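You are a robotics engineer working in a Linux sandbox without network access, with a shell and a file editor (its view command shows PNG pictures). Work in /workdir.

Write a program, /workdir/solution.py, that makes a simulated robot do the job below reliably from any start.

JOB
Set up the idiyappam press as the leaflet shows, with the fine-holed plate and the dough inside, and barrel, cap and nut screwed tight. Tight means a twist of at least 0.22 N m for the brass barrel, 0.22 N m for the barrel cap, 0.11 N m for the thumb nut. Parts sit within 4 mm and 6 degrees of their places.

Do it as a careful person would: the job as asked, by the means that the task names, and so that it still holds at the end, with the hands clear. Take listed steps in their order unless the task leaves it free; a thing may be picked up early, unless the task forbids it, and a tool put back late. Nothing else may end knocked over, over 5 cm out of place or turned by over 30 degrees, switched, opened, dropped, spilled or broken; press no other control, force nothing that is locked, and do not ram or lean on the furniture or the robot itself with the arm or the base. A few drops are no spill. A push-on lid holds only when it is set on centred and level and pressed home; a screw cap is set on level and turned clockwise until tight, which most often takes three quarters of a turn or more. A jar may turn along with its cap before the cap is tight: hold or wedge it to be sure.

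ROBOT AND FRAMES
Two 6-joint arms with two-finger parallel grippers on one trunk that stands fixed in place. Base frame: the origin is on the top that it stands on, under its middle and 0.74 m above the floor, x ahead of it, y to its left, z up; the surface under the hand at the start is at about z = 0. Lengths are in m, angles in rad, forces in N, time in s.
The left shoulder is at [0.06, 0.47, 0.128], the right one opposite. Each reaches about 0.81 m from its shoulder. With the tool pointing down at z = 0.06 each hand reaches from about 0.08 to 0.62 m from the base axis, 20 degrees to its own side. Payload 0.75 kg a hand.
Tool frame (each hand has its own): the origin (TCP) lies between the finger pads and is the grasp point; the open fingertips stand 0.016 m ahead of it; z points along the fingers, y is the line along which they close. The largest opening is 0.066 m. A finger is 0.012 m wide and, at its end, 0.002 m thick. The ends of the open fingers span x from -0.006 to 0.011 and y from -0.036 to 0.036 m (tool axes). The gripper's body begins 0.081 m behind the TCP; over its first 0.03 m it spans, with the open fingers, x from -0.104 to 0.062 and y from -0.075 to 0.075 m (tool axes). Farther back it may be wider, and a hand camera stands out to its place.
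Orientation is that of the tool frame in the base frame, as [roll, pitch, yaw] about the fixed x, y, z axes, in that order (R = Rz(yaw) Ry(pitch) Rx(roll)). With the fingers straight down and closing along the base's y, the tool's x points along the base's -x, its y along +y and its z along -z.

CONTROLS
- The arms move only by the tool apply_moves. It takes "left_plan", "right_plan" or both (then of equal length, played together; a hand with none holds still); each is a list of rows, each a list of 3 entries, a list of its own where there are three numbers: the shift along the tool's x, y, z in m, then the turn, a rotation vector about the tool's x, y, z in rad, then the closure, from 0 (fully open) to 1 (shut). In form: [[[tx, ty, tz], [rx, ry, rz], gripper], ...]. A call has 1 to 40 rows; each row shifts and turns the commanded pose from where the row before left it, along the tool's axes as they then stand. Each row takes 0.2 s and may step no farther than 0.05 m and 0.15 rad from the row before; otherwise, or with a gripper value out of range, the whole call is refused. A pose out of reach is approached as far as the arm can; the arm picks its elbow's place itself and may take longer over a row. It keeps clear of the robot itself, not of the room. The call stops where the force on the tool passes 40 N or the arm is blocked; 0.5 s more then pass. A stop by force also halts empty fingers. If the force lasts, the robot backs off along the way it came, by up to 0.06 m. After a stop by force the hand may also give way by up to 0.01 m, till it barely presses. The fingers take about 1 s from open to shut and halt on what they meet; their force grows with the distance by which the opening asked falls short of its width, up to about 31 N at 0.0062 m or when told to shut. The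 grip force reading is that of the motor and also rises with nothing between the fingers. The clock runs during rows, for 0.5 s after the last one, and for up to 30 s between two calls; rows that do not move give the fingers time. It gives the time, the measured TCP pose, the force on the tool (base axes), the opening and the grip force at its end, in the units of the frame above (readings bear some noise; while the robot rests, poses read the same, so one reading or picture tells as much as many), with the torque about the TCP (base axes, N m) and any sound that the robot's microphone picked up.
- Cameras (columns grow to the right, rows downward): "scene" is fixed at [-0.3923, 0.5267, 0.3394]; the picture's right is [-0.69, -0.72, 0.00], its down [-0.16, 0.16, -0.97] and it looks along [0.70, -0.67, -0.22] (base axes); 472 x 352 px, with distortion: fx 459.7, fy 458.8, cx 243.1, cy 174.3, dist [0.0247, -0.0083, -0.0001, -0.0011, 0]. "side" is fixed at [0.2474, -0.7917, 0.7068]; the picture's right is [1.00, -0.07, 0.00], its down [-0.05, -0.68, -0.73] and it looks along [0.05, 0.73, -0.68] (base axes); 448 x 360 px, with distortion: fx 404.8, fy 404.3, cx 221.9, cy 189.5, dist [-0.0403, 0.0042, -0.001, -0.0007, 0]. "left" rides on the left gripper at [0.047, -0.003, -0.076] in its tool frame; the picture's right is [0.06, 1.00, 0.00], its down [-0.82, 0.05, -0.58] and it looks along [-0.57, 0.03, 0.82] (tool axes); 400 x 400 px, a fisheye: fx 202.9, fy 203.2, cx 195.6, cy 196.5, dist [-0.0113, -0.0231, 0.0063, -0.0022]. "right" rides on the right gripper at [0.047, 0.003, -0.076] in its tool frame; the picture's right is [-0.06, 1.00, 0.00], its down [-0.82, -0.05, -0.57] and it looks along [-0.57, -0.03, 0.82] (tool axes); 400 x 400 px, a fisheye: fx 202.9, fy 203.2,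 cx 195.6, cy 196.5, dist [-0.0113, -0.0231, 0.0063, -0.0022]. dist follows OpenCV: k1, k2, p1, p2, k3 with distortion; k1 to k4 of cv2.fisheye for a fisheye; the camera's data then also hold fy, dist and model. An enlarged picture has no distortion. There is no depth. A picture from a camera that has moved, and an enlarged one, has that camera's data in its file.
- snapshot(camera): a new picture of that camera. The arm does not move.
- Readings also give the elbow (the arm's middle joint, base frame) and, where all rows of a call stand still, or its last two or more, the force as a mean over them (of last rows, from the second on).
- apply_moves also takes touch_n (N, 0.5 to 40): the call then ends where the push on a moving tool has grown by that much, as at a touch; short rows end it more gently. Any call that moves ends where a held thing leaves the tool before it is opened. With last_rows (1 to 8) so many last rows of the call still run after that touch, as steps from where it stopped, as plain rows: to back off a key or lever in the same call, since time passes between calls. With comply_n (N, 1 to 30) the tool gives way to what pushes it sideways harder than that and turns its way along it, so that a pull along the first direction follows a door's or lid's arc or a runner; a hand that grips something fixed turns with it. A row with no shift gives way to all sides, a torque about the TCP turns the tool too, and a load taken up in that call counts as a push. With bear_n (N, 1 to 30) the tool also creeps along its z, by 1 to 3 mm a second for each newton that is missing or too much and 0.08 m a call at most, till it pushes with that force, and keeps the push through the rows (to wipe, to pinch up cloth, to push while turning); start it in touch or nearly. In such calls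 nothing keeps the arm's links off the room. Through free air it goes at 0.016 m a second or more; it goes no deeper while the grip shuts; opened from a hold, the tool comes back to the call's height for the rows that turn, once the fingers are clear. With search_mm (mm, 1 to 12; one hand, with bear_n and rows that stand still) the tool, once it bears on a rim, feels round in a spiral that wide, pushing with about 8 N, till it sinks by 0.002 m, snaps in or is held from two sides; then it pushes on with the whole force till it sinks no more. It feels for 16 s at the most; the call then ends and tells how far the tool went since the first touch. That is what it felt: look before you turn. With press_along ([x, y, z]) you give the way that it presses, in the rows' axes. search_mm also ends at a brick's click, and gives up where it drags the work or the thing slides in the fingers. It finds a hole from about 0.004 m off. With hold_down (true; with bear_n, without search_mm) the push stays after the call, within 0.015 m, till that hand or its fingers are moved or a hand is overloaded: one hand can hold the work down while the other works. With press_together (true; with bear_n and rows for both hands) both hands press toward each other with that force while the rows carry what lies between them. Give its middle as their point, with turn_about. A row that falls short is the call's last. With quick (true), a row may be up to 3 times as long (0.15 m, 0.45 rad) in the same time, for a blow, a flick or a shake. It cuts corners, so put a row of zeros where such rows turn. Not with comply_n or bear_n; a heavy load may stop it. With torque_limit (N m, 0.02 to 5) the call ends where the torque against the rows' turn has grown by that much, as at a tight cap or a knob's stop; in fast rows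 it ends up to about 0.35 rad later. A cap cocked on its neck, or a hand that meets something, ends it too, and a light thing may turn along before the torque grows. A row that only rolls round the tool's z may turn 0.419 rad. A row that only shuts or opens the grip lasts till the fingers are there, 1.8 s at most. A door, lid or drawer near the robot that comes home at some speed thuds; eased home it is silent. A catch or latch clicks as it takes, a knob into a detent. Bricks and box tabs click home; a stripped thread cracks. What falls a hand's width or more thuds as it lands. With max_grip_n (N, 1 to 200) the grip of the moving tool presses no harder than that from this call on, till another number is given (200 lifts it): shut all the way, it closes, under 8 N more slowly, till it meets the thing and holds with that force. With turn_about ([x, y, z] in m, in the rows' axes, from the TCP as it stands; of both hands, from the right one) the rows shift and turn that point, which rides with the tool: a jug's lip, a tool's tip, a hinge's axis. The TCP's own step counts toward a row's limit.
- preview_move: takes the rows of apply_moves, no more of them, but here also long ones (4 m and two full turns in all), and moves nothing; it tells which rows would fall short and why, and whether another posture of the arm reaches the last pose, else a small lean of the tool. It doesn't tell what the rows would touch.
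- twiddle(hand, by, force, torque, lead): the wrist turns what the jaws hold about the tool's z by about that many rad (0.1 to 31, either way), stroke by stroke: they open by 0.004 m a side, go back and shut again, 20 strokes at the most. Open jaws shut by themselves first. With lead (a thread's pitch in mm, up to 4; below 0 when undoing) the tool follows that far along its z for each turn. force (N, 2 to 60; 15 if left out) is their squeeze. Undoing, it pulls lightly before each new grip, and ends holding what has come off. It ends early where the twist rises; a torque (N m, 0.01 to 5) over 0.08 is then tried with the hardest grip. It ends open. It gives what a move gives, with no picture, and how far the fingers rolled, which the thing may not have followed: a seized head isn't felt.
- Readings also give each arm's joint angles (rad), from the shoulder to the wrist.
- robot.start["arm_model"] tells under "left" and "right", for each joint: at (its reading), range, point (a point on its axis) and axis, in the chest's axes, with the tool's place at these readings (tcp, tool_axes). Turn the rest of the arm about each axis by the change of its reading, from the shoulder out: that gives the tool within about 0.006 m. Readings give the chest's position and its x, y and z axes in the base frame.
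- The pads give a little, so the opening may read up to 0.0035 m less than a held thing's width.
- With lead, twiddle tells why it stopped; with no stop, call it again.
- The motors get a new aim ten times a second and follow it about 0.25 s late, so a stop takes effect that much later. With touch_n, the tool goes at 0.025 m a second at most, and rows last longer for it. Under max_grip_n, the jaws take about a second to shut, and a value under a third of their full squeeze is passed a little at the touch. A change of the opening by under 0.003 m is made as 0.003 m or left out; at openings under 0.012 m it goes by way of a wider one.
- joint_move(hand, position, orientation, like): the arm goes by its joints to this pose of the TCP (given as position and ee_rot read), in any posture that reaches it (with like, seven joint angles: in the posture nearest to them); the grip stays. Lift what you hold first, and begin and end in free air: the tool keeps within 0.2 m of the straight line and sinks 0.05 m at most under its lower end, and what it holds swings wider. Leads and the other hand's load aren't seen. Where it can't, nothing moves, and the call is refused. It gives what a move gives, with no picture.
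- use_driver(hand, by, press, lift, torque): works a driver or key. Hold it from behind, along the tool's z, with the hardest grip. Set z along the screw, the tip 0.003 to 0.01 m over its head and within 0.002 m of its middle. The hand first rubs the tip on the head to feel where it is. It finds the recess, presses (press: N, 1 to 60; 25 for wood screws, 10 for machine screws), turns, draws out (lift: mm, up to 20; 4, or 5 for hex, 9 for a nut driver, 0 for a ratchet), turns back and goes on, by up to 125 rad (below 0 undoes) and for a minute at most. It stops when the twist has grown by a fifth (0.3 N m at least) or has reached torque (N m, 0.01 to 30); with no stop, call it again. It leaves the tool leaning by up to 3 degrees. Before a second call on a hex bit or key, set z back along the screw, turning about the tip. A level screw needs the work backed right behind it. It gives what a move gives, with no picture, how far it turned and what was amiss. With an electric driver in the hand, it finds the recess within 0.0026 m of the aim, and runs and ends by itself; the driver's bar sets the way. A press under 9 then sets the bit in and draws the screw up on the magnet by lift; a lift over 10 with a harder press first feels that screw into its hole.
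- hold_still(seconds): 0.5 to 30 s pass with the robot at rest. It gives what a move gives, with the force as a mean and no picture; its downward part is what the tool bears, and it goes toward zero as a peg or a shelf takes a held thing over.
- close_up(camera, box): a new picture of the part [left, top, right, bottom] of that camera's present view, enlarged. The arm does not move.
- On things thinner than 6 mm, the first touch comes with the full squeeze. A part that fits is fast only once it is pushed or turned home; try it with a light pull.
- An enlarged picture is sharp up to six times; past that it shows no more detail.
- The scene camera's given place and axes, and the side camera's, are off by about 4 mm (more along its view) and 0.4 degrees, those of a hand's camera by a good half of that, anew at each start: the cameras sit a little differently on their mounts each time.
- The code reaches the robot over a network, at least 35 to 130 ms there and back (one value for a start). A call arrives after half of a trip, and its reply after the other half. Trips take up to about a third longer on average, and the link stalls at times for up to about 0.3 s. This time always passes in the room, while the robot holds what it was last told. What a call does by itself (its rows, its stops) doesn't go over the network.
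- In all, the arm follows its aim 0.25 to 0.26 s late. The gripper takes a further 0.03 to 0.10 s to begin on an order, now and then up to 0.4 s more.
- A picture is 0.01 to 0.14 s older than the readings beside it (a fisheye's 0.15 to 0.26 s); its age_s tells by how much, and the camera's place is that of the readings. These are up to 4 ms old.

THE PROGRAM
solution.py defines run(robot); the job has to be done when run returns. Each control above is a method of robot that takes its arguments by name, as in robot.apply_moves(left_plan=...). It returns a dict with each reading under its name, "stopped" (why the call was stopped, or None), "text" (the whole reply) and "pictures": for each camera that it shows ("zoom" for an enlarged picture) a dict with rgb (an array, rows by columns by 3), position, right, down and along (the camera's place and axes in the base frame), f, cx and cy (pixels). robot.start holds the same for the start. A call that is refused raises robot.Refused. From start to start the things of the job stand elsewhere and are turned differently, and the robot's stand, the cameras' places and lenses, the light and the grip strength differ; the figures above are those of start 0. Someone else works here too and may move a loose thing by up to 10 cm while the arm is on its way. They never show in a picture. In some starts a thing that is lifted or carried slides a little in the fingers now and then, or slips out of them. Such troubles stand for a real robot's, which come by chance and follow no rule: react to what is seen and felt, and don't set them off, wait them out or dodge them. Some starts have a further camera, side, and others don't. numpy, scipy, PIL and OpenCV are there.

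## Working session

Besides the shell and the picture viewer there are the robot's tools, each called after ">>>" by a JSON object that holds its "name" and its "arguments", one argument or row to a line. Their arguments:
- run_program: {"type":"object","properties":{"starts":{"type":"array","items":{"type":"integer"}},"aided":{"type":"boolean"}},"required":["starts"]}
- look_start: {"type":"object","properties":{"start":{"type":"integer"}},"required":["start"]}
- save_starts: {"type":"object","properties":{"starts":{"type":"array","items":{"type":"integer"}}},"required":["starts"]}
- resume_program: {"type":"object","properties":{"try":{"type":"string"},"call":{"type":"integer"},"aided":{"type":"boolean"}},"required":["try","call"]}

Start 0 reads:
time_s: 0.0
left_position: [0.3466, 0.0634, 0.2279]
left_ee_rot: [3.128, -0.011, 3.136]
left_ft_force: [-0.9, 0.6, 0.1]
left_moment: [0.0, 0.0, 0.0]
left_gripper_width: 0.0659
left_grip_force: 0.1
left_joint angles: [0.956, 0.567, 0.0, 0.738, 0.0, 1.854, 0.951]
left_elbow: [0.182, 0.297, 0.3488]
right_position: [0.2927, -0.1981, 0.2983]
right_ee_rot: [-3.131, -0.009, -3.138]
right_ft_force: [-0.3, 0.7, 0.1]
right_moment: [-0.02, -0.03, -0.03]
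right_gripper_width: 0.0659
right_grip_force: 0.1
right_joint angles: [0.862, 0.033, 0.0, 1.295, 0.002, 1.827, 0.859]
right_elbow: [0.1048, -0.4171, 0.426]
chest position: [0.0001, -0.0001, 0.1279]
chest axes: [[1.0, 0.0, 0.0], [0.0, 1.0, 0.0], [0.0, 0.0, 1.0]]
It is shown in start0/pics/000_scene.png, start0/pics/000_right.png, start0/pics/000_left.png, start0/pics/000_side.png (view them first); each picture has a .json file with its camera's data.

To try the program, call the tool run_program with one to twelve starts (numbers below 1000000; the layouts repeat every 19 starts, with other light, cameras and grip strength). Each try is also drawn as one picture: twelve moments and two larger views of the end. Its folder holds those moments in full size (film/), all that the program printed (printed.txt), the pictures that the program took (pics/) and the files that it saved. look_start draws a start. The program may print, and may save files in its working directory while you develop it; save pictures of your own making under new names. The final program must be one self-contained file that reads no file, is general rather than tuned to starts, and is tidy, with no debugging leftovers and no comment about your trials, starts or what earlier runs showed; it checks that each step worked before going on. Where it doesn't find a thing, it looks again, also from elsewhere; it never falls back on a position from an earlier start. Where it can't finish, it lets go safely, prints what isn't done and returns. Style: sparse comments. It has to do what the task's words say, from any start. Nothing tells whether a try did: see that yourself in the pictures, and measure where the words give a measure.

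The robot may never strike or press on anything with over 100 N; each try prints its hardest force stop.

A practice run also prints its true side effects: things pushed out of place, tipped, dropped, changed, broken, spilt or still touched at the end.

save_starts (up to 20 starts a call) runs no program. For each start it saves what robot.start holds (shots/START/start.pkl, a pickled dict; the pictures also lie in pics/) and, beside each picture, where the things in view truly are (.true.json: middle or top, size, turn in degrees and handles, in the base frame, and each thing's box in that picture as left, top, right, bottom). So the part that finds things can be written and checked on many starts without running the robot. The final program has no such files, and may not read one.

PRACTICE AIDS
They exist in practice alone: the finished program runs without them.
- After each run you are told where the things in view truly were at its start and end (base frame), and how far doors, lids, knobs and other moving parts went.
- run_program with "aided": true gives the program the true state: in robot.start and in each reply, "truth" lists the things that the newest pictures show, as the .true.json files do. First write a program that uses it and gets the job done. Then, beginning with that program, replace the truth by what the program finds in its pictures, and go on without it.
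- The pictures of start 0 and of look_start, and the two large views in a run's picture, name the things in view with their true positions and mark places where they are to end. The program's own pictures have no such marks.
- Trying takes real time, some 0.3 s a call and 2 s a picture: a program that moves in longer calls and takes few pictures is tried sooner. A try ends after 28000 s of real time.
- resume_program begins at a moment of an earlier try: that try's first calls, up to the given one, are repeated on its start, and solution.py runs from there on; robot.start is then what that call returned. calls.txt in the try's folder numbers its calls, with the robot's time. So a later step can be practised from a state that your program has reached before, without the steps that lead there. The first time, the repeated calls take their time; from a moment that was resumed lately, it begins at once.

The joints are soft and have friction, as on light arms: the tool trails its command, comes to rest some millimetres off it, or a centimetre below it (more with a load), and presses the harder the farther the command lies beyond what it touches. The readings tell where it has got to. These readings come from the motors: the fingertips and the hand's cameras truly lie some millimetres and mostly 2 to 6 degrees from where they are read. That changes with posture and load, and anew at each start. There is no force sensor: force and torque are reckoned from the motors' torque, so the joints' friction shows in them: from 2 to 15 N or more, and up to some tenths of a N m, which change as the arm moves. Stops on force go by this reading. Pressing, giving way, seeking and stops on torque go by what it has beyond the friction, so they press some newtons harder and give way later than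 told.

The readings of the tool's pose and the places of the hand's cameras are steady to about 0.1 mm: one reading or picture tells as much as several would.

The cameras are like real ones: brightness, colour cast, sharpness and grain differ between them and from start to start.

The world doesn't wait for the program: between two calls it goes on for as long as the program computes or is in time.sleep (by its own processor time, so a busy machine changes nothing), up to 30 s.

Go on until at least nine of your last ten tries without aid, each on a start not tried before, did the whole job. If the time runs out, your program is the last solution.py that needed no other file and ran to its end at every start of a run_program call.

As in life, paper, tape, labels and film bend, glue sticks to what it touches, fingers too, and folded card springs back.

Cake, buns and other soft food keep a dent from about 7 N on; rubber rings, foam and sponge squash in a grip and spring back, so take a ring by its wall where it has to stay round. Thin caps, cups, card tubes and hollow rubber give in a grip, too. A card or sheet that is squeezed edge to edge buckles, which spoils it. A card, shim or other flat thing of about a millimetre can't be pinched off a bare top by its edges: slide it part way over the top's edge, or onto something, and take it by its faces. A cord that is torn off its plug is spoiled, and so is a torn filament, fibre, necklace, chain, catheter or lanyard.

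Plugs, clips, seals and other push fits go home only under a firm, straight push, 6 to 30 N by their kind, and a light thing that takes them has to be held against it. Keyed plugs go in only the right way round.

```bash
cd /workdir; ls -laR . | head -50; cat start0/pics/*.json; nproc; free -g; python3 -c "import numpy, scipy, cv2, PIL; print(numpy.__version__, scipy.__version__, cv2.__version__, PIL.__version__)"; pip list 2>/dev/null
```

```text
.:
total 16
drwxr-xr-x  4 agent agent 4096 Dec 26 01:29 .
drwxr-xr-x 22 root  root  4096 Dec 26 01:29 ..
drwxr-xr-x  2 agent agent 4096 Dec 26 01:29 pics
drwxr-xr-x  3 agent agent 4096 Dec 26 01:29 start0

./pics:
total 8
drwxr-xr-x 2 agent agent 4096 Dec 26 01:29 .
drwxr-xr-x 4 agent agent 4096 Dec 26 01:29 ..

./start0:
total 12
drwxr-xr-x 3 agent agent 4096 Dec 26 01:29 .
drwxr-xr-x 4 agent agent 4096 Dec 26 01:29 ..
drwxr-xr-x 2 agent agent 4096 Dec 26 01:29 pics

./start0/pics:
total 1004
drwxr-xr-x 2 agent agent   4096 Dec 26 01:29 .
drwxr-xr-x 3 agent agent   4096 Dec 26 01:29 ..
-rw-r--r-- 1 agent agent    275 Jan  1  1970 000_left.json
-rw-r--r-- 1 agent agent 230456 Jan  1  1970 000_left.png
-rw-r--r-- 1 agent agent    278 Jan  1  1970 000_right.json
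-rw-r--r-- 1 agent agent 250940 Jan  1  1970 000_right.png
-rw-r--r-- 1 agent agent    280 Jan  1  1970 000_scene.json
-rw-r--r-- 1 agent agent 282833 Jan  1  1970 000_scene.png
-rw-r--r-- 1 agent agent    276 Jan  1  1970 000_side.json
-rw-r--r-- 1 agent agent 229180 Jan  1  1970 000_side.png
{"position": [0.2995, 0.0599, 0.3038], "right": [-0.0547, 0.9984, 0.0155], "down": [0.8224, 0.0363, 0.5678], "along": [0.5664, 0.0438, -0.823], "f": 202.9, "cx": 195.6, "cy": 196.5, "fy": 203.2, "dist": [-0.0113, -0.0231, 0.0063, -0.0022], "model": "fisheye", "age_s": 0.201}{"position": [0.2461, -0.1955, 0.3746], "right": [0.0567, 0.9983, -0.0099], "down": [0.8217, -0.041, 0.5685], "along": [0.5671, -0.0403, -0.8227], "f": 202.9, "cx": 195.6, "cy": 196.5, "fy": 203.2, "dist": [-0.0113, -0.0231, 0.0063, -0.0022], "model": "fisheye", "age_s": 0.211}{"position": [-0.3923, 0.5267, 0.3394], "right": [-0.6911, -0.7228, 0.0], "down": [-0.1624, 0.1553, -0.9744], "along": [0.7043, -0.6734, -0.2248], "f": 459.7, "cx": 243.1, "cy": 174.3, "fy": 458.8, "dist": [0.0247, -0.0083, -0.0001, -0.0011, 0], "model": "radial", "age_s": 0.033}{"position": [0.2474, -0.7917, 0.7068], "right": [0.9975, -0.0705, 0.0], "down": [-0.048, -0.6793, -0.7323], "along": [0.0516, 0.7305, -0.681], "f": 404.8, "cx": 221.9, "cy": 189.5, "fy": 404.3, "dist": [-0.0403, 0.0042, -0.001, -0.0007, 0], "model": "radial", "age_s": 0.026}2
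               total        used        free      shared  buff/cache   available
Mem:               3           0           3           0           0           3
Swap:              0           0           0
2.3.5 1.16.1 4.12.0 12.3.0
```

View /workdir/start0/pics/000_scene.png

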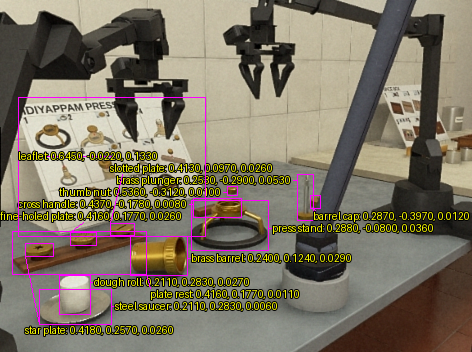

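View /workdir/start0/pics/000_side.png

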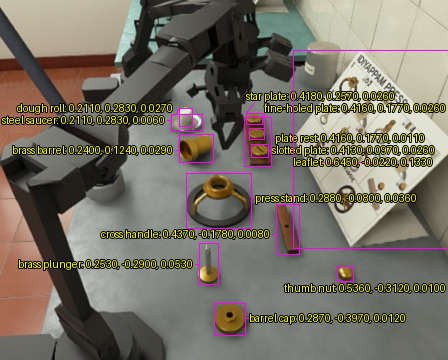

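View /workdir/start0/pics/000_left.png

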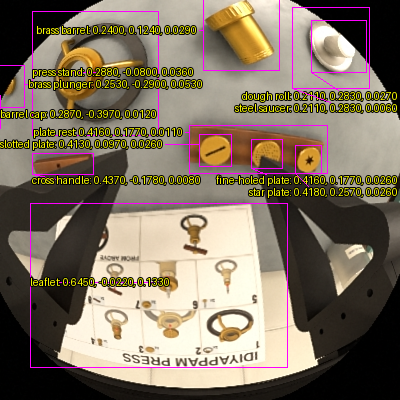

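View /workdir/start0/pics/000_right.png

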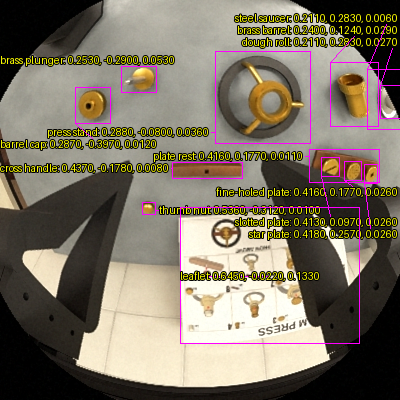

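>>> {"name": "save_starts", "arguments": {
  "starts": [0,1,2,3,4,5,6,7,8,9,10,11,12,13,14,15,16,17,18]
}}

```text
shots/0: start.pkl, pics/000_scene.true.json, pics/000_right.true.json, pics/000_left.true.json, pics/000_side.true.json
shots/1: start.pkl, pics/000_scene.true.json, pics/000_right.true.json, pics/000_left.true.json, pics/000_side.true.json
shots/2: start.pkl, pics/000_scene.true.json, pics/000_right.true.json, pics/000_left.true.json, pics/000_side.true.json
shots/3: start.pkl, pics/000_scene.true.json, pics/000_right.true.json, pics/000_left.true.json, pics/000_side.true.json
shots/4: start.pkl, pics/000_scene.true.json, pics/000_right.true.json, pics/000_left.true.json, pics/000_side.true.json
shots/5: start.pkl, pics/000_scene.true.json, pics/000_right.true.json, pics/000_left.true.json, pics/000_side.true.json
shots/6: start.pkl, pics/000_scene.true.json, pics/000_right.true.json, pics/000_left.true.json, pics/000_side.true.json
shots/7: start.pkl, pics/000_scene.true.json, pics/000_right.true.json, pics/000_left.true.json, pics/000_side.true.json
shots/8: start.pkl, pics/000_scene.true.json, pics/000_right.true.json, pics/000_left.true.json, pics/000_side.true.json
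shots/9: start.pkl, pics/000_scene.true.json, pics/000_right.true.json, pics/000_left.true.json, pics/000_side.true.json
shots/10: start.pkl, pics/000_scene.true.json, pics/000_right.true.json, pics/000_left.true.json, pics/000_side.true.json
shots/11: start.pkl, pics/000_scene.true.json, pics/000_right.true.json, pics/000_left.true.json, pics/000_side.true.json
shots/12: start.pkl, pics/000_scene.true.json, pics/000_right.true.json, pics/000_left.true.json, pics/000_side.true.json
shots/13: start.pkl, pics/000_scene.true.json, pics/000_right.true.json, pics/000_left.true.json, pics/000_side.true.json
shots/14: start.pkl, pics/000_scene.true.json, pics/000_right.true.json, pics/000_left.true.json, pics/000_side.true.json
shots/15: start.pkl, pics/000_scene.true.json, pics/000_right.true.json, pics/000_left.true.json, pics/000_side.true.json
shots/16: start.pkl, pics/000_scene.true.json, pics/000_right.true.json, pics/000_left.true.json, pics/000_side.true.json
shots/17: start.pkl, pics/000_scene.true.json, pics/000_right.true.json, pics/000_left.true.json, pics/000_side.true.json
shots/18: start.pkl, pics/000_scene.true.json, pics/000_right.true.json, pics/000_left.true.json, pics/000_side.true.json
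```

```bash
cd /workdir; ls -R shots | head -40; cat shots/0/pics/*side*.true.json; python3 -c "
import pickle
d=pickle.load(open('shots/0/start.pkl','rb'))
for k,v in d.items():
    if k=='pictures':
        for c,p in v.items(): print(c,{a:(b if a!='rgb' else b.shape) for a,b in p.items()})
    else: print(k,v)
"
```

```text
shots:
0
1
10
11
12
13
14
15
16
17
18
2
3
4
5
6
7
8
9

shots/0:
pics
start.pkl

shots/0/pics:
000_left.json
000_left.png
000_left.true.json
000_right.json
000_right.png
000_right.true.json
000_scene.json
000_scene.png
000_scene.true.json
000_side.json
000_side.png
000_side.true.json

shots/1:
{"time_s": 0.0, "things": [{"name": "press stand", "centre": [0.288, -0.08, 0.036], "size": [0.16, 0.16, 0.072], "yaw": -119.0, "tilt": 0, "foot_top_z": [0.0, 0.072], "box": [186, 173, 251, 228]}, {"name": "fine-holed plate", "centre": [0.416, 0.177, 0.026], "size": [0.046, 0.046, 0.008], "yaw": -92.0, "tilt": 0, "foot_top_z": [0.022, 0.03], "box": [249, 128, 264, 139]}, {"name": "dough roll", "centre": [0.211, 0.283, 0.027], "size": [0.039, 0.039, 0.045], "yaw": -58.0, "tilt": 0, "foot_top_z": [0.004, 0.049], "box": [179, 108, 192, 126]}, {"name": "brass plunger", "centre": [0.253, -0.29, 0.053], "size": [0.041, 0.041, 0.105], "yaw": 158.0, "tilt": 0, "foot_top_z": [0.0, 0.105], "box": [199, 243, 218, 284]}, {"name": "cross handle", "centre": [0.437, -0.178, 0.008], "size": [0.14, 0.024, 0.016], "yaw": -89.0, "tilt": 0, "foot_top_z": [0.0, 0.016], "box": [276, 204, 299, 254]}, {"name": "brass barrel", "centre": [0.24, 0.124, 0.029], "size": [0.063, 0.063, 0.08], "yaw": 37.0, "tilt": 97, "foot_top_z": [-0.007, 0.065], "box": [179, 134, 213, 162]}, {"name": "barrel cap", "centre": [0.287, -0.397, 0.012], "size": [0.057, 0.057, 0.024], "yaw": 59.0, "tilt": 0,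 "foot_top_z": [0.0, 0.024], "box": [214, 303, 245, 335]}, {"name": "thumb nut", "centre": [0.536, -0.312, 0.01], "size": [0.028, 0.028, 0.019], "yaw": -102.0, "tilt": 0, "foot_top_z": [0.0, 0.019], "box": [337, 266, 353, 281]}, {"name": "slotted plate", "centre": [0.413, 0.097, 0.026], "size": [0.046, 0.046, 0.008], "yaw": -62.0, "tilt": 0, "foot_top_z": [0.022, 0.03], "box": [251, 144, 268, 157]}, {"name": "plate rest", "centre": [0.416, 0.177, 0.011], "size": [0.235, 0.06, 0.022], "yaw": -92.0, "tilt": 0, "foot_top_z": [0.0, 0.022], "box": [244, 117, 271, 166]}, {"name": "star plate", "centre": [0.418, 0.257, 0.026], "size": [0.046, 0.046, 0.008], "yaw": -92.0, "tilt": 0, "foot_top_z": [0.022, 0.03], "box": [246, 113, 262, 124]}, {"name": "leaflet", "centre": [0.645, -0.022, 0.133], "size": [0.42, 0.193, 0.265], "yaw": -84.0, "tilt": 0, "foot_top_z": [0.0, 0.265], "box": [293, 50, 457, 248]}, {"name": "steel saucer", "centre": [0.211, 0.283, 0.006], "size": [0.096, 0.094, 0.011], "yaw": -58.0, "tilt": 0, "foot_top_z": [0.0, 0.011], "box": [171, 114, 202, 131]}]}stopped None
text time_s: 0.0
left_position: [0.3466, 0.0634, 0.2279]
left_ee_rot: [3.128, -0.011, 3.136]
left_ft_force: [-0.9, 0.6, 0.1]
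left_moment: [0.0, 0.0, 0.0]
left_gripper_width: 0.0659
left_grip_force: 0.1
left_joint angles: [0.956, 0.567, 0.0, 0.738, 0.0, 1.854, 0.951]
left_elbow: [0.182, 0.297, 0.3488]
right_position: [0.2927, -0.1981, 0.2983]
right_ee_rot: [-3.131, -0.009, -3.138]
right_ft_force: [-0.3, 0.7, 0.1]
right_moment: [-0.02, -0.03, -0.03]
right_gripper_width: 0.0659
right_grip_force: 0.1
right_joint angles: [0.862, 0.033, 0.0, 1.295, 0.002, 1.827, 0.859]
right_elbow: [0.1048, -0.4171, 0.426]
chest position: [0.0001, -0.0001, 0.1279]
chest axes: [[1.0, 0.0, 0.0], [0.0, 1.0, 0.0], [0.0, 0.0, 1.0]]
time_s 0.0
left_position [0.3466, 0.0634, 0.2279]
left_ee_rot [3.128, -0.011, 3.136]
left_ft_force [-0.9, 0.6, 0.1]
left_moment [0.0, 0.0, 0.0]
left_gripper_width 0.0659
left_grip_force 0.1
left_joint angles [0.956, 0.567, 0.0, 0.738, 0.0, 1.854, 0.951]
left_elbow [0.182, 0.297, 0.3488]
right_position [0.2927, -0.1981, 0.2983]
right_ee_rot [-3.131, -0.009, -3.138]
right_ft_force [-0.3, 0.7, 0.1]
right_moment [-0.02, -0.03, -0.03]
right_gripper_width 0.0659
right_grip_force 0.1
right_joint angles [0.862, 0.033, 0.0, 1.295, 0.002, 1.827, 0.859]
right_elbow [0.1048, -0.4171, 0.426]
chest position [0.0001, -0.0001, 0.1279]
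chest axes [[1.0, 0.0, 0.0], [0.0, 1.0, 0.0], [0.0, 0.0, 1.0]]
scene {'position': array([-0.3923,  0.5267,  0.3394]), 'right': array([-0.6911, -0.7228,  0.    ]), 'down': array([-0.1624,  0.1553, -0.9744]), 'along': array([ 0.7043, -0.6734, -0.2248]), 'f': 459.7, 'cx': 243.1, 'cy': 174.3, 'fy': 458.8, 'dist': array([ 0.0247, -0.0083, -0.0001, -0.0011,  0.    ]), 'model': 'radial', 'age_s': 0.033, 'rgb': (352, 472, 3)}
right {'position': array([ 0.2461, -0.1955,  0.3746]), 'right': array([ 0.0567,  0.9983, -0.0099]), 'down': array([ 0.8217, -0.041 ,  0.5685]), 'along': array([ 0.5671, -0.0403, -0.8227]), 'f': 202.9, 'cx': 195.6, 'cy': 196.5, 'fy': 203.2, 'dist': array([-0.0113, -0.0231,  0.0063, -0.0022]), 'model': 'fisheye', 'age_s': 0.211, 'rgb': (400, 400, 3)}
left {'position': array([0.2995, 0.0599, 0.3038]), 'right': array([-0.0547,  0.9984,  0.0155]), 'down': array([0.8224, 0.0363, 0.5678]), 'along': array([ 0.5664,  0.0438, -0.823 ]), 'f': 202.9, 'cx': 195.6, 'cy': 196.5, 'fy': 203.2, 'dist': array([-0.0113, -0.0231,  0.0063, -0.0022]), 'model': 'fisheye', 'age_s': 0.201, 'rgb': (400, 400, 3)}
side {'position': array([ 0.2474, -0.7917,  0.7068]), 'right': array([ 0.9975, -0.0705,  0.    ]), 'down': array([-0.048 , -0.6793, -0.7323]), 'along': array([ 0.0516,  0.7305, -0.681 ]), 'f': 404.8, 'cx': 221.9, 'cy': 189.5, 'fy': 404.3, 'dist': array([-0.0403,  0.0042, -0.001 , -0.0007,  0.    ]), 'model': 'radial', 'age_s': 0.026, 'rgb': (360, 448, 3)}
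arm_model {'left': {'at': [0.95679, 0.56706, 0.0, 0.73862, 0.0007, 1.85354, 0.9512], 'range': [[-3.05433, 3.05433], [-1.81514, 1.22173], [0.0, 0.0], [0.03491, 3.10669], [-3.05433, 3.05433], [-1.8326, 2.19911], [-3.05433, 3.05433]], 'point': [[0.06, 0.47, -0.048], [0.06, 0.47, 0.0], [0.06, 0.47, 0.0], [0.1818, 0.2972, 0.2211], [0.293, 0.1395, 0.2735], [0.3486, 0.0606, 0.2997], [0.3475, 0.0621, 0.1949]], 'axis': [[0.0, 0.0, -1.0], [0.8173, 0.5762, 0.0], [0.0, 0.0, 0.0], [0.8173, 0.5762, 0.0], [-0.5561, 0.7888, -0.2619], [0.8174, 0.5761, -0.0007], [0.0107, -0.0141, 0.9998]], 'slides': [False, False, False, False, False, False, False], 'tcp': [0.3466, 0.0634, 0.1], 'tool_axes': [[-0.9999, 0.0048, 0.01], [0.005, 0.9999, 0.014], [-0.0099, 0.0141, -0.9999]]}, 'right': {'at': [0.86289, 0.03316, 0.0, 1.29486, 0.00087, 1.82788, 0.85905], 'range': [[-3.05433, 3.05433], [-1.81514, 1.22173], [0.0, 0.0], [0.03491, 3.10669], [-3.05433, 3.05433], [-1.8326, 2.19911], [-3.05433, 3.05433]], 'point': [[0.06, -0.47, -0.048], [0.06, -0.47, 0.0], [0.06, -0.47, 0.0], [0.1052, -0.4172, 0.2979], [0.2314, -0.2697, 0.346], [0.2945, -0.196, 0.37], [0.2935, -0.1971, 0.2653]], 'axis': [[0.0, 0.0, 1.0], [-0.7597, 0.6503, 0.0], [0.0, 0.0, 0.0], [-0.7597, 0.6503, 0.0], [0.6312, 0.7374, 0.2404], [-0.7598, 0.6501, 0.0009], [-0.0099, -0.0102, -0.9999]], 'slides': [False, False, False, False, False, False, False], 'tcp': [0.2926, -0.1981, 0.1703], 'tool_axes': [[-1.0, -0.0031, 0.0092], [-0.0032, 0.9999, -0.0102], [-0.0091, -0.0102, -0.9999]]}}
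```

```bash
cd /workdir; mkdir -p dev; cat > dev/layouts.py <<'E'
import json,glob,pickle,numpy as np
for s in range(19):
    T={}
    for f in glob.glob(f'shots/{s}/pics/*.true.json'):
        for t in json.load(open(f))['things']: T[t['name']]=t
    d=pickle.load(open(f'shots/{s}/start.pkl','rb'))
    print('==',s,d['left_position'],d['right_position'],d['chest position'],d['arm_model']['left']['point'][1],d['arm_model']['right']['point'][1], d['pictures']['scene']['position'],d['pictures']['side']['position'] if 'side' in d['pictures'] else None)
    for n in sorted(T): 
        t=T[n]; print('   ',n.ljust(18),t['centre'],t['size'],t['yaw'],t['tilt'])
E
python3 dev/layouts.py
```

```text
== 0 [0.3466, 0.0634, 0.2279] [0.2927, -0.1981, 0.2983] [0.0001, -0.0001, 0.1279] [0.06, 0.47, 0.0] [0.06, -0.47, 0.0] [-0.3923  0.5267  0.3394] [ 0.2474 -0.7917  0.7068]
    barrel cap         [0.287, -0.397, 0.012] [0.057, 0.057, 0.024] 59.0 0
    brass barrel       [0.24, 0.124, 0.029] [0.063, 0.063, 0.08] 37.0 97
    brass plunger      [0.253, -0.29, 0.053] [0.041, 0.041, 0.105] 158.0 0
    cross handle       [0.437, -0.178, 0.008] [0.14, 0.024, 0.016] -89.0 0
    dough roll         [0.211, 0.283, 0.027] [0.039, 0.039, 0.045] -58.0 0
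    fine-holed plate   [0.416, 0.177, 0.026] [0.046, 0.046, 0.008] -92.0 0
    leaflet            [0.645, -0.022, 0.133] [0.42, 0.193, 0.265] -84.0 0
    plate rest         [0.416, 0.177, 0.011] [0.235, 0.06, 0.022] -92.0 0
    press stand        [0.288, -0.08, 0.036] [0.16, 0.16, 0.072] -119.0 0
    slotted plate      [0.413, 0.097, 0.026] [0.046, 0.046, 0.008] -62.0 0
    star plate         [0.418, 0.257, 0.026] [0.046, 0.046, 0.008] -92.0 0
    steel saucer       [0.211, 0.283, 0.006] [0.096, 0.094, 0.011] -58.0 0
    thumb nut          [0.536, -0.312, 0.01] [0.028, 0.028, 0.019] -102.0 0
== 1 [0.3331, 0.1147, 0.2545] [0.3245, -0.1376, 0.2647] [-0.0001, -0.0001, 0.1279] [0.06, 0.47, 0.0] [0.06, -0.47, 0.0] [-0.9881  1.6256  0.9276] [0.0169 0.5178 0.9356]
    barrel cap         [0.238, -0.411, 0.012] [0.057, 0.057, 0.024] -152.0 0
    brass barrel       [0.515, 0.313, 0.029] [0.063, 0.063, 0.08] 51.0 97
    brass plunger      [0.461, 0.099, 0.053] [0.041, 0.041, 0.105] -152.0 0
    cross handle       [0.54, -0.328, 0.008] [0.14, 0.024, 0.016] 70.0 0
    dough roll         [0.285, 0.378, 0.027] [0.039, 0.039, 0.045] -96.0 0
    fine-holed plate   [0.404, 0.346, 0.026] [0.046, 0.046, 0.008] -96.0 0
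    leaflet            [0.625, -0.017, 0.133] [0.42, 0.193, 0.265] -95.0 0
    plate rest         [0.404, 0.346, 0.011] [0.235, 0.06, 0.022] -96.0 0
    press stand        [0.233, 0.105, 0.036] [0.16, 0.16, 0.072] -73.0 0
    slotted plate      [0.397, 0.266, 0.026] [0.046, 0.046, 0.008] -66.0 0
    star plate         [0.412, 0.425, 0.026] [0.046, 0.046, 0.008] -96.0 0
    steel saucer       [0.285, 0.378, 0.006] [0.096, 0.094, 0.011] -96.0 0
    thumb nut          [0.289, -0.076, 0.01] [0.028, 0.028, 0.019] 165.0 0
== 2 [0.2882, 0.0109, 0.2283] [0.3553, -0.368, 0.2519] [-0.0002, -0.0001, 0.1278] [0.06, 0.47, 0.0] [0.06, -0.47, 0.0] [ 0.0633 -0.9541  0.4269] [-0.7092 -1.0317  1.1805]
    barrel cap         [0.275, -0.251, 0.012] [0.057, 0.057, 0.024] 115.0 0
    brass barrel       [0.212, 0.076, 0.029] [0.063, 0.063, 0.08] -26.0 97
    brass plunger      [0.287, -0.439, 0.053] [0.041, 0.041, 0.105] -50.0 0
    cross handle       [0.397, -0.256, 0.008] [0.14, 0.024, 0.016] 31.0 0
    dough roll         [0.198, 0.242, 0.027] [0.039, 0.039, 0.045] -80.0 0
    fine-holed plate   [0.407, 0.162, 0.026] [0.046, 0.046, 0.008] -88.0 0
    leaflet            [0.607, -0.139, 0.133] [0.42, 0.193, 0.265] -91.0 0
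    plate rest         [0.407, 0.162, 0.011] [0.235, 0.06, 0.022] -88.0 0
    press stand        [0.267, -0.09, 0.036] [0.16, 0.16, 0.072] -107.0 0
    slotted plate      [0.41, 0.082, 0.026] [0.046, 0.046, 0.008] -58.0 0
    star plate         [0.405, 0.242, 0.026] [0.046, 0.046, 0.008] -88.0 0
    steel saucer       [0.198, 0.242, 0.006] [0.096, 0.094, 0.011] -80.0 0
    thumb nut          [0.464, -0.418, 0.01] [0.028, 0.028, 0.019] 174.0 0
== 3 [0.3384, 0.0992, 0.2296] [0.2784, -0.218, 0.2971] [-0.0, -0.0, 0.1278] [0.06, 0.47, 0.0] [0.06, -0.47, 0.0] [-0.4401  0.6093  0.4693] [-0.6419 -0.9124  1.3101]
    barrel cap         [0.454, -0.296, 0.012] [0.057, 0.057, 0.024] 75.0 0
    brass barrel       [0.361, 0.04, 0.029] [0.063, 0.063, 0.08] -73.0 97
    brass plunger      [0.048, -0.143, 0.053] [0.041, 0.041, 0.105] 7.0 0
    cross handle       [0.183, -0.249, 0.008] [0.14, 0.024, 0.016] 179.0 0
    dough roll         [0.16, 0.316, 0.027] [0.039, 0.039, 0.045] -105.0 0
    fine-holed plate   [0.307, 0.287, 0.026] [0.046, 0.046, 0.008] -88.0 0
    leaflet            [0.563, 0.057, 0.133] [0.42, 0.193, 0.265] -90.0 0
    plate rest         [0.307, 0.287, 0.011] [0.235, 0.06, 0.022] -88.0 0
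    press stand        [0.181, 0.004, 0.036] [0.16, 0.16, 0.072] 160.0 0
    slotted plate      [0.31, 0.207, 0.026] [0.046, 0.046, 0.008] -58.0 0
    star plate         [0.305, 0.367, 0.026] [0.046, 0.046, 0.008] -88.0 0
    steel saucer       [0.16, 0.316, 0.006] [0.096, 0.094, 0.011] -105.0 0
    thumb nut          [0.129, -0.158, 0.01] [0.028, 0.028, 0.019] -92.0 0
== 4 [0.314, 0.1602, 0.2306] [0.3135, -0.1617, 0.2781] [-0.0, -0.0002, 0.1281] [0.06, 0.47, 0.0] [0.06, -0.47, 0.0] [-0.2571 -0.6221  0.4246] [-0.2559  0.5342  0.7114]
    barrel cap         [0.366, -0.195, 0.012] [0.057, 0.057, 0.024] 124.0 0
    brass barrel       [0.073, 0.209, 0.04] [0.063, 0.063, 0.08] -71.0 0
    brass plunger      [0.121, -0.147, 0.053] [0.041, 0.041, 0.105] 55.0 0
    cross handle       [0.186, -0.241, 0.008] [0.14, 0.024, 0.016] -150.0 0
    dough roll         [0.246, 0.365, 0.027] [0.039, 0.039, 0.045] -91.0 0
    fine-holed plate   [0.366, 0.3, 0.026] [0.046, 0.046, 0.008] -93.0 0
    leaflet            [0.546, -0.04, 0.133] [0.42, 0.193, 0.265] -94.0 0
    plate rest         [0.366, 0.3, 0.011] [0.235, 0.06, 0.022] -93.0 0
    press stand        [0.234, 0.031, 0.036] [0.16, 0.16, 0.072] 131.0 0
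    slotted plate      [0.361, 0.22, 0.026] [0.046, 0.046, 0.008] -63.0 0
    star plate         [0.37, 0.38, 0.026] [0.046, 0.046, 0.008] -93.0 0
    steel saucer       [0.246, 0.365, 0.006] [0.096, 0.094, 0.011] -91.0 0
    thumb nut          [0.085, -0.069, 0.01] [0.028, 0.028, 0.019] 110.0 0
== 5 [0.3335, 0.1142, 0.2301] [0.355, -0.2197, 0.2307] [0.0, 0.0001, 0.1279] [0.06, 0.47, 0.0] [0.06, -0.47, 0.0] [-0.3996 -0.6491  0.4031] [-0.6892 -0.7406  1.3758]
    barrel cap         [0.123, -0.202, 0.012] [0.057, 0.057, 0.024] -44.0 0
    brass barrel       [0.228, 0.213, 0.029] [0.063, 0.063, 0.08] 169.0 97
    brass plunger      [0.206, -0.243, 0.053] [0.041, 0.041, 0.105] -116.0 0
    cross handle       [0.338, -0.206, 0.008] [0.14, 0.024, 0.016] 82.0 0
    dough roll         [0.074, 0.281, 0.027] [0.039, 0.039, 0.045] -120.0 0
    fine-holed plate   [0.35, 0.253, 0.026] [0.046, 0.046, 0.008] -92.0 0
    leaflet            [0.523, -0.032, 0.133] [0.42, 0.193, 0.265] -96.0 0
    plate rest         [0.35, 0.253, 0.011] [0.235, 0.06, 0.022] -92.0 0
    press stand        [0.188, 0.008, 0.036] [0.16, 0.16, 0.072] 114.0 0
    slotted plate      [0.347, 0.173, 0.026] [0.046, 0.046, 0.008] -62.0 0
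    star plate         [0.353, 0.333, 0.026] [0.046, 0.046, 0.008] -92.0 0
    steel saucer       [0.074, 0.281, 0.006] [0.096, 0.094, 0.011] -120.0 0
    thumb nut          [0.355, -0.057, 0.01] [0.028, 0.028, 0.019] 155.0 0
== 6 [0.2871, 0.0235, 0.2293] [0.2957, -0.2957, 0.3169] [0.0001, -0.0, 0.1279] [0.06, 0.47, 0.0] [0.06, -0.47, 0.0] [-0.2693  0.6502  0.4829] [-0.5831 -1.0581  1.2668]
    barrel cap         [0.195, -0.331, 0.012] [0.057, 0.057, 0.024] -96.0 0
    brass barrel       [0.149, 0.047, 0.029] [0.063, 0.063, 0.08] -1.0 97
    brass plunger      [0.138, -0.225, 0.053] [0.041, 0.041, 0.105] -68.0 0
    cross handle       [0.363, -0.087, 0.008] [0.14, 0.024, 0.016] 94.0 0
    dough roll         [0.075, 0.196, 0.027] [0.039, 0.039, 0.045] -117.0 0
    fine-holed plate   [0.299, 0.145, 0.026] [0.046, 0.046, 0.008] -90.0 0
    leaflet            [0.541, -0.122, 0.133] [0.42, 0.193, 0.265] -85.0 0
    plate rest         [0.299, 0.145, 0.011] [0.235, 0.06, 0.022] -90.0 0
    press stand        [0.223, -0.086, 0.036] [0.16, 0.16, 0.072] 87.0 0
    slotted plate      [0.298, 0.065, 0.026] [0.046, 0.046, 0.008] -60.0 0
    star plate         [0.299, 0.225, 0.026] [0.046, 0.046, 0.008] -90.0 0
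    steel saucer       [0.075, 0.196, 0.006] [0.096, 0.094, 0.011] -117.0 0
    thumb nut          [0.384, -0.344, 0.01] [0.028, 0.028, 0.019] -144.0 0
== 7 [0.3969, 0.4699, 0.3044] [0.3161, -0.3556, 0.31] [-0.0, -0.0002, 0.128] [0.06, 0.47, 0.0] [0.06, -0.47, 0.0] [-0.4002 -1.0553  0.6862] [-0.2461 -0.3625  0.9799]
    barrel cap         [0.12, -0.225, 0.012] [0.057, 0.057, 0.024] -154.0 0
    brass barrel       [0.166, 0.106, 0.029] [0.063, 0.063, 0.08] 108.0 97
    brass plunger      [0.226, -0.235, 0.053] [0.041, 0.041, 0.105] -1.0 0
    cross handle       [0.315, -0.368, 0.008] [0.14, 0.024, 0.016] -18.0 0
    dough roll         [0.175, 0.282, 0.027] [0.039, 0.039, 0.045] -60.0 0
    fine-holed plate   [0.319, 0.229, 0.026] [0.046, 0.046, 0.008] -90.0 0
    leaflet            [0.53, -0.175, 0.133] [0.42, 0.193, 0.265] -95.0 0
    plate rest         [0.319, 0.229, 0.011] [0.235, 0.06, 0.022] -90.0 0
    press stand        [0.16, -0.055, 0.036] [0.16, 0.16, 0.072] -97.0 0
    slotted plate      [0.319, 0.149, 0.026] [0.046, 0.046, 0.008] -60.0 0
    star plate         [0.32, 0.309, 0.026] [0.046, 0.046, 0.008] -90.0 0
    steel canister     [0.59, 0.52, 0.068] [0.112, 0.112, 0.135] -76.0 0
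    steel saucer       [0.175, 0.282, 0.006] [0.096, 0.094, 0.011] -60.0 0
    thumb nut          [0.301, 0.024, 0.01] [0.028, 0.028, 0.019] -8.0 0
== 8 [0.3233, 0.1411, 0.2297] [0.307, -0.1741, 0.2654] [0.0001, 0.0001, 0.1281] [0.06, 0.47, 0.0] [0.06, -0.47, 0.0] [0.0981 1.2375 0.455 ] [-0.2196  0.6436  0.6547]
    barrel cap         [0.221, -0.139, 0.012] [0.057, 0.057, 0.024] -87.0 0
    brass barrel       [0.162, 0.207, 0.029] [0.063, 0.063, 0.08] 140.0 97
    brass plunger      [0.425, -0.114, 0.053] [0.041, 0.041, 0.105] -34.0 0
    cross handle       [0.212, -0.331, 0.008] [0.14, 0.024, 0.016] -32.0 0
    dough roll         [0.265, 0.39, 0.027] [0.039, 0.039, 0.045] -75.0 0
    fine-holed plate   [0.406, 0.279, 0.026] [0.046, 0.046, 0.008] -93.0 0
    leaflet            [0.615, 0.096, 0.133] [0.42, 0.193, 0.265] -94.0 0
    plate rest         [0.406, 0.279, 0.011] [0.235, 0.06, 0.022] -93.0 0
    press stand        [0.276, 0.011, 0.036] [0.16, 0.16, 0.072] -102.0 0
    slotted plate      [0.401, 0.199, 0.026] [0.046, 0.046, 0.008] -63.0 0
    star plate         [0.41, 0.359, 0.026] [0.046, 0.046, 0.008] -93.0 0
    steel saucer       [0.265, 0.39, 0.006] [0.096, 0.094, 0.011] -75.0 0
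    thumb nut          [0.361, -0.242, 0.01] [0.028, 0.028, 0.019] 86.0 0
== 9 [0.3309, 0.1217, 0.23] [0.3328, -0.1156, 0.2298] [-0.0001, 0.0001, 0.1281] [0.06, 0.47, 0.0] [0.06, -0.47, 0.0] [-0.4262  0.5023  0.3929] [-0.4235  0.6232  0.9847]
    barrel cap         [0.203, -0.221, 0.012] [0.057, 0.057, 0.024] 19.0 0
    brass barrel       [0.341, -0.018, 0.029] [0.063, 0.063, 0.08] -50.0 97
    brass plunger      [0.459, -0.371, 0.053] [0.041, 0.041, 0.105] -97.0 0
    cross handle       [0.295, -0.099, 0.008] [0.14, 0.024, 0.016] 2.0 0
    dough roll         [0.287, 0.21, 0.027] [0.039, 0.039, 0.045] -91.0 0
    fine-holed plate   [0.409, 0.255, 0.026] [0.046, 0.046, 0.008] -84.0 0
    leaflet            [0.596, -0.093, 0.133] [0.42, 0.193, 0.265] -87.0 0
    plate rest         [0.409, 0.255, 0.011] [0.235, 0.06, 0.022] -84.0 0
    press stand        [0.162, 0.047, 0.036] [0.16, 0.16, 0.072] -76.0 0
    slotted plate      [0.418, 0.176, 0.026] [0.046, 0.046, 0.008] -54.0 0
    star plate         [0.4, 0.335, 0.026] [0.046, 0.046, 0.008] -84.0 0
    steel saucer       [0.287, 0.21, 0.006] [0.096, 0.094, 0.011] -91.0 0
    thumb nut          [0.349, -0.409, 0.01] [0.028, 0.028, 0.019] -14.0 0
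== 10 [0.3966, 0.4703, 0.266] [0.3884, -0.4499, 0.2714] [0.0001, -0.0, 0.1281] [0.06, 0.47, 0.0] [0.06, -0.47, 0.0] [-0.2573  1.2222  0.6632] [-0.3885 -0.5573  0.8528]
    barrel cap         [0.074, -0.127, 0.012] [0.057, 0.057, 0.024] 30.0 0
    brass barrel       [0.11, 0.077, 0.029] [0.063, 0.063, 0.08] -167.0 97
    brass plunger      [0.035, -0.298, 0.053] [0.041, 0.041, 0.105] 178.0 0
    cross handle       [0.217, -0.359, 0.008] [0.14, 0.024, 0.016] -175.0 0
    dough roll         [0.059, 0.225, 0.027] [0.039, 0.039, 0.045] -61.0 0
    fine-holed plate   [0.279, 0.178, 0.026] [0.046, 0.046, 0.008] -90.0 0
    plate rest         [0.279, 0.178, 0.011] [0.235, 0.06, 0.022] -90.0 0
    press stand        [0.229, -0.105, 0.036] [0.16, 0.16, 0.072] -178.0 0
    star plate         [0.279, 0.258, 0.026] [0.046, 0.046, 0.008] -90.0 0
    steel canister     [0.54, 0.52, 0.068] [0.112, 0.112, 0.135] -76.0 0
    thumb nut          [0.262, -0.271, 0.01] [0.028, 0.028, 0.019] 148.0 0
== 11 [0.3514, 0.2258, 0.2299] [0.3403, -0.0914, 0.2287] [0.0001, 0.0, 0.128] [0.06, 0.47, 0.0] [0.06, -0.47, 0.0] [ 0.4001 -0.8065  0.3225] [-0.2535 -0.596   0.6251]
    barrel cap         [0.153, -0.124, 0.012] [0.057, 0.057, 0.024] 37.0 0
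    brass barrel       [0.229, 0.203, 0.029] [0.063, 0.063, 0.08] 162.0 97
    brass plunger      [0.143, -0.321, 0.053] [0.041, 0.041, 0.105] -7.0 0
    cross handle       [0.334, -0.183, 0.008] [0.14, 0.024, 0.016] -3.0 0
    dough roll         [0.159, 0.341, 0.027] [0.039, 0.039, 0.045] -84.0 0
    fine-holed plate   [0.354, 0.24, 0.026] [0.046, 0.046, 0.008] -94.0 0
    leaflet            [0.524, 0.072, 0.133] [0.42, 0.193, 0.265] -84.0 0
    plate rest         [0.354, 0.24, 0.011] [0.235, 0.06, 0.022] -94.0 0
    press stand        [0.199, 0.04, 0.036] [0.16, 0.16, 0.072] -77.0 0
    slotted plate      [0.348, 0.161, 0.026] [0.046, 0.046, 0.008] -64.0 0
    star plate         [0.359, 0.32, 0.026] [0.046, 0.046, 0.008] -94.0 0
    steel saucer       [0.159, 0.341, 0.006] [0.096, 0.094, 0.011] -84.0 0
    thumb nut          [0.23, -0.13, 0.01] [0.028, 0.028, 0.019] -14.0 0
== 12 [0.2882, 0.0129, 0.229] [0.3138, -0.2762, 0.2953] [-0.0001, 0.0001, 0.1279] [0.06, 0.47, 0.0] [0.06, -0.47, 0.0] [-0.4607  0.5901  0.4633] [-0.2365 -0.4513  0.9131]
    barrel cap         [0.36, -0.338, 0.012] [0.057, 0.057, 0.024] 42.0 0
    brass barrel       [0.181, 0.082, 0.029] [0.063, 0.063, 0.08] 9.0 97
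    brass plunger      [0.191, -0.254, 0.053] [0.041, 0.041, 0.105] -81.0 0
    cross handle       [0.331, -0.227, 0.008] [0.14, 0.024, 0.016] 175.0 0
    dough roll         [0.081, 0.272, 0.027] [0.039, 0.039, 0.045] -108.0 0
    fine-holed plate   [0.327, 0.138, 0.026] [0.046, 0.046, 0.008] -86.0 0
    leaflet            [0.534, -0.151, 0.133] [0.42, 0.193, 0.265] -87.0 0
    plate rest         [0.327, 0.138, 0.011] [0.235, 0.06, 0.022] -86.0 0
    press stand        [0.258, -0.102, 0.036] [0.16, 0.16, 0.072] 91.0 0
    slotted plate      [0.333, 0.058, 0.026] [0.046, 0.046, 0.008] -56.0 0
    star plate         [0.32, 0.217, 0.026] [0.046, 0.046, 0.008] -86.0 0
    steel saucer       [0.081, 0.272, 0.006] [0.096, 0.094, 0.011] -108.0 0
    thumb nut          [0.098, -0.281, 0.01] [0.028, 0.028, 0.019] -91.0 0
== 13 [0.3454, 0.0681, 0.2282] [0.3551, -0.2185, 0.23] [0.0001, -0.0, 0.128] [0.06, 0.47, 0.0] [0.06, -0.47, 0.0] [ 0.1088 -1.0095  0.3563] [-0.4204  0.72    0.8668]
    barrel cap         [0.439, -0.116, 0.012] [0.057, 0.057, 0.024] 104.0 0
    brass barrel       [0.317, 0.143, 0.029] [0.063, 0.063, 0.08] 3.0 97
    brass plunger      [0.264, -0.483, 0.053] [0.041, 0.041, 0.105] -143.0 0
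    cross handle       [0.251, -0.258, 0.008] [0.14, 0.024, 0.016] 27.0 0
    dough roll         [0.242, 0.265, 0.027] [0.039, 0.039, 0.045] -88.0 0
    fine-holed plate   [0.429, 0.246, 0.026] [0.046, 0.046, 0.008] -101.0 0
    leaflet            [0.648, -0.165, 0.133] [0.42, 0.193, 0.265] -91.0 0
    plate rest         [0.429, 0.246, 0.011] [0.235, 0.06, 0.022] -101.0 0
    press stand        [0.258, -0.046, 0.036] [0.16, 0.16, 0.072] -74.0 0
    slotted plate      [0.413, 0.167, 0.026] [0.046, 0.046, 0.008] -71.0 0
    star plate         [0.445, 0.324, 0.026] [0.046, 0.046, 0.008] -101.0 0
    steel saucer       [0.242, 0.265, 0.006] [0.096, 0.094, 0.011] -88.0 0
    thumb nut          [0.321, -0.351, 0.01] [0.028, 0.028, 0.019] 44.0 0
== 14 [0.3436, 0.0771, 0.229] [0.2892, -0.203, 0.2781] [-0.0002, -0.0, 0.1279] [0.06, 0.47, 0.0] [0.06, -0.47, 0.0] [ 0.5658 -0.8651  0.3689] [-0.1187  0.8634  1.1664]
    barrel cap         [0.279, -0.21, 0.012] [0.057, 0.057, 0.024] -177.0 0
    brass barrel       [0.405, 0.472, 0.029] [0.063, 0.063, 0.08] 75.0 97
    brass plunger      [0.439, -0.252, 0.053] [0.041, 0.041, 0.105] 102.0 0
    cross handle       [0.434, -0.355, 0.008] [0.14, 0.024, 0.016] -155.0 0
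    dough roll         [0.272, 0.248, 0.027] [0.039, 0.039, 0.045] -72.0 0
    fine-holed plate   [0.464, 0.237, 0.026] [0.046, 0.046, 0.008] -83.0 0
    leaflet            [0.657, -0.039, 0.133] [0.42, 0.193, 0.265] -91.0 0
    plate rest         [0.464, 0.237, 0.011] [0.235, 0.06, 0.022] -83.0 0
    press stand        [0.287, 0.013, 0.036] [0.16, 0.16, 0.072] 94.0 0
    slotted plate      [0.473, 0.157, 0.026] [0.046, 0.046, 0.008] -53.0 0
    star plate         [0.454, 0.316, 0.026] [0.046, 0.046, 0.008] -83.0 0
    steel saucer       [0.272, 0.248, 0.006] [0.096, 0.094, 0.011] -72.0 0
    thumb nut          [0.251, -0.389, 0.01] [0.028, 0.028, 0.019] -164.0 0
== 15 [0.2882, 0.0045, 0.2292] [0.3642, -0.3216, 0.2588] [-0.0, -0.0001, 0.128] [0.06, 0.47, 0.0] [0.06, -0.47, 0.0] [-0.5086 -0.5982  0.4227] [-0.1514 -0.4511  0.9124]
    barrel cap         [0.08, -0.259, 0.012] [0.057, 0.057, 0.024] -73.0 0
    brass barrel       [0.125, 0.122, 0.029] [0.063, 0.063, 0.08] -6.0 97
    brass plunger      [0.185, -0.215, 0.053] [0.041, 0.041, 0.105] 26.0 0
    cross handle       [0.258, -0.302, 0.008] [0.14, 0.024, 0.016] 99.0 0
    dough roll         [0.102, 0.309, 0.027] [0.039, 0.039, 0.045] -110.0 0
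    fine-holed plate   [0.292, 0.232, 0.026] [0.046, 0.046, 0.008] -105.0 0
    leaflet            [0.494, -0.085, 0.133] [0.42, 0.193, 0.265] -92.0 0
    plate rest         [0.292, 0.232, 0.011] [0.235, 0.06, 0.022] -105.0 0
    press stand        [0.186, -0.031, 0.036] [0.16, 0.16, 0.072] 105.0 0
    slotted plate      [0.272, 0.154, 0.026] [0.046, 0.046, 0.008] -75.0 0
    star plate         [0.313, 0.309, 0.026] [0.046, 0.046, 0.008] -105.0 0
    steel saucer       [0.102, 0.309, 0.006] [0.096, 0.094, 0.011] -110.0 0
    thumb nut          [-0.006, -0.356, 0.01] [0.028, 0.028, 0.019] 56.0 0
== 16 [0.3471, 0.0602, 0.229] [0.2803, -0.2154, 0.3067] [-0.0, -0.0002, 0.1279] [0.06, 0.47, 0.0] [0.06, -0.47, 0.0] [0.0555 0.7542 0.4416] [-0.5257  1.1712  0.9584]
    barrel cap         [0.253, -0.395, 0.012] [0.057, 0.057, 0.024] 25.0 0
    brass barrel       [0.25, 0.134, 0.029] [0.063, 0.063, 0.08] 35.0 97
    brass plunger      [0.393, -0.31, 0.053] [0.041, 0.041, 0.105] 36.0 0
    cross handle       [0.118, -0.108, 0.008] [0.14, 0.024, 0.016] -78.0 0
    dough roll         [0.246, 0.287, 0.027] [0.039, 0.039, 0.045] -100.0 0
    fine-holed plate   [0.446, 0.208, 0.026] [0.046, 0.046, 0.008] -81.0 0
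    leaflet            [0.612, -0.13, 0.133] [0.42, 0.193, 0.265] -90.0 0
    plate rest         [0.446, 0.208, 0.011] [0.235, 0.06, 0.022] -81.0 0
    press stand        [0.326, -0.054, 0.036] [0.16, 0.16, 0.072] 3.0 0
    slotted plate      [0.459, 0.129, 0.026] [0.046, 0.046, 0.008] -51.0 0
    star plate         [0.433, 0.287, 0.026] [0.046, 0.046, 0.008] -81.0 0
    steel saucer       [0.246, 0.287, 0.006] [0.096, 0.094, 0.011] -100.0 0
    thumb nut          [0.403, -0.181, 0.01] [0.028, 0.028, 0.019] -147.0 0
== 17 [0.3386, 0.0962, 0.2568] [0.3275, -0.1311, 0.2302] [0.0, 0.0001, 0.128] [0.06, 0.47, 0.0] [0.06, -0.47, 0.0] [ 0.3143 -0.9188  0.4128] [-0.1445 -0.9191  1.0027]
    barrel cap         [0.362, -0.386, 0.012] [0.057, 0.057, 0.024] -137.0 0
    brass barrel       [0.166, 0.192, 0.029] [0.063, 0.063, 0.08] -47.0 97
    brass plunger      [0.371, -0.292, 0.053] [0.041, 0.041, 0.105] 175.0 0
    cross handle       [0.411, -0.172, 0.008] [0.14, 0.024, 0.016] 51.0 0
    dough roll         [0.215, 0.354, 0.027] [0.039, 0.039, 0.045] -69.0 0
    fine-holed plate   [0.428, 0.301, 0.026] [0.046, 0.046, 0.008] -103.0 0
    leaflet            [0.647, -0.049, 0.133] [0.42, 0.193, 0.265] -88.0 0
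    plate rest         [0.428, 0.301, 0.011] [0.235, 0.06, 0.022] -103.0 0
    press stand        [0.332, 0.069, 0.036] [0.16, 0.16, 0.072] -104.0 0
    slotted plate      [0.41, 0.223, 0.026] [0.046, 0.046, 0.008] -73.0 0
    star plate         [0.446, 0.379, 0.026] [0.046, 0.046, 0.008] -103.0 0
    steel saucer       [0.215, 0.354, 0.006] [0.096, 0.094, 0.011] -69.0 0
    thumb nut          [0.184, -0.182, 0.01] [0.028, 0.028, 0.019] 48.0 0
== 18 [0.3479, 0.0567, 0.2286] [0.3292, -0.2568, 0.2564] [0.0001, -0.0, 0.128] [0.06, 0.47, 0.0] [0.06, -0.47, 0.0] [ 0.0262 -0.8601  0.3666] [-0.1695  0.6931  1.1107]
    barrel cap         [0.192, -0.242, 0.012] [0.057, 0.057, 0.024] 115.0 0
    brass barrel       [0.261, 0.197, 0.029] [0.063, 0.063, 0.08] -164.0 97
    brass plunger      [0.158, -0.037, 0.053] [0.041, 0.041, 0.105] 67.0 0
    cross handle       [0.395, -0.316, 0.008] [0.14, 0.024, 0.016] 89.0 0
    dough roll         [0.276, 0.32, 0.027] [0.039, 0.039, 0.045] -111.0 0
    fine-holed plate   [0.434, 0.298, 0.026] [0.046, 0.046, 0.008] -89.0 0
    leaflet            [0.641, -0.019, 0.133] [0.42, 0.193, 0.265] -86.0 0
    plate rest         [0.434, 0.298, 0.011] [0.235, 0.06, 0.022] -89.0 0
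    press stand        [0.39, -0.024, 0.036] [0.16, 0.16, 0.072] -55.0 0
    slotted plate      [0.435, 0.218, 0.026] [0.046, 0.046, 0.008] -59.0 0
    star plate         [0.432, 0.378, 0.026] [0.046, 0.046, 0.008] -89.0 0
    steel saucer       [0.276, 0.32, 0.006] [0.096, 0.094, 0.011] -111.0 0
    thumb nut          [0.467, -0.172, 0.01] [0.028, 0.028, 0.019] -89.0 0
```

```bash
cd /workdir; cat > solution.py <<'E'
import numpy as np
def run(robot):
    print(dir(robot))
    r=robot.close_up(camera='left',box=[50,190,310,390])
    print(r['text']); print({k:v for k,v in r['pictures']['zoom'].items() if k!='rgb'}, r['pictures']['zoom']['rgb'].shape)
    r=robot.close_up(camera='scene',box=[15,90,215,240])
    r=robot.close_up(camera='side',box=[290,45,448,250])
    r=robot.close_up(camera='left',box=[190,0,290,80])
    r=robot.close_up(camera='left',box=[30,10,170,140])
    r=robot.close_up(camera='left',box=[185,110,330,190])
    r=robot.close_up(camera='scene',box=[185,160,335,260])
    r=robot.close_up(camera='scene',box=[0,210,200,330])
    print(r['text']); print({k:v for k,v in r['pictures']['zoom'].items() if k!='rgb'}, r['pictures']['zoom']['rgb'].shape)
E
```

```text
(no output)
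```

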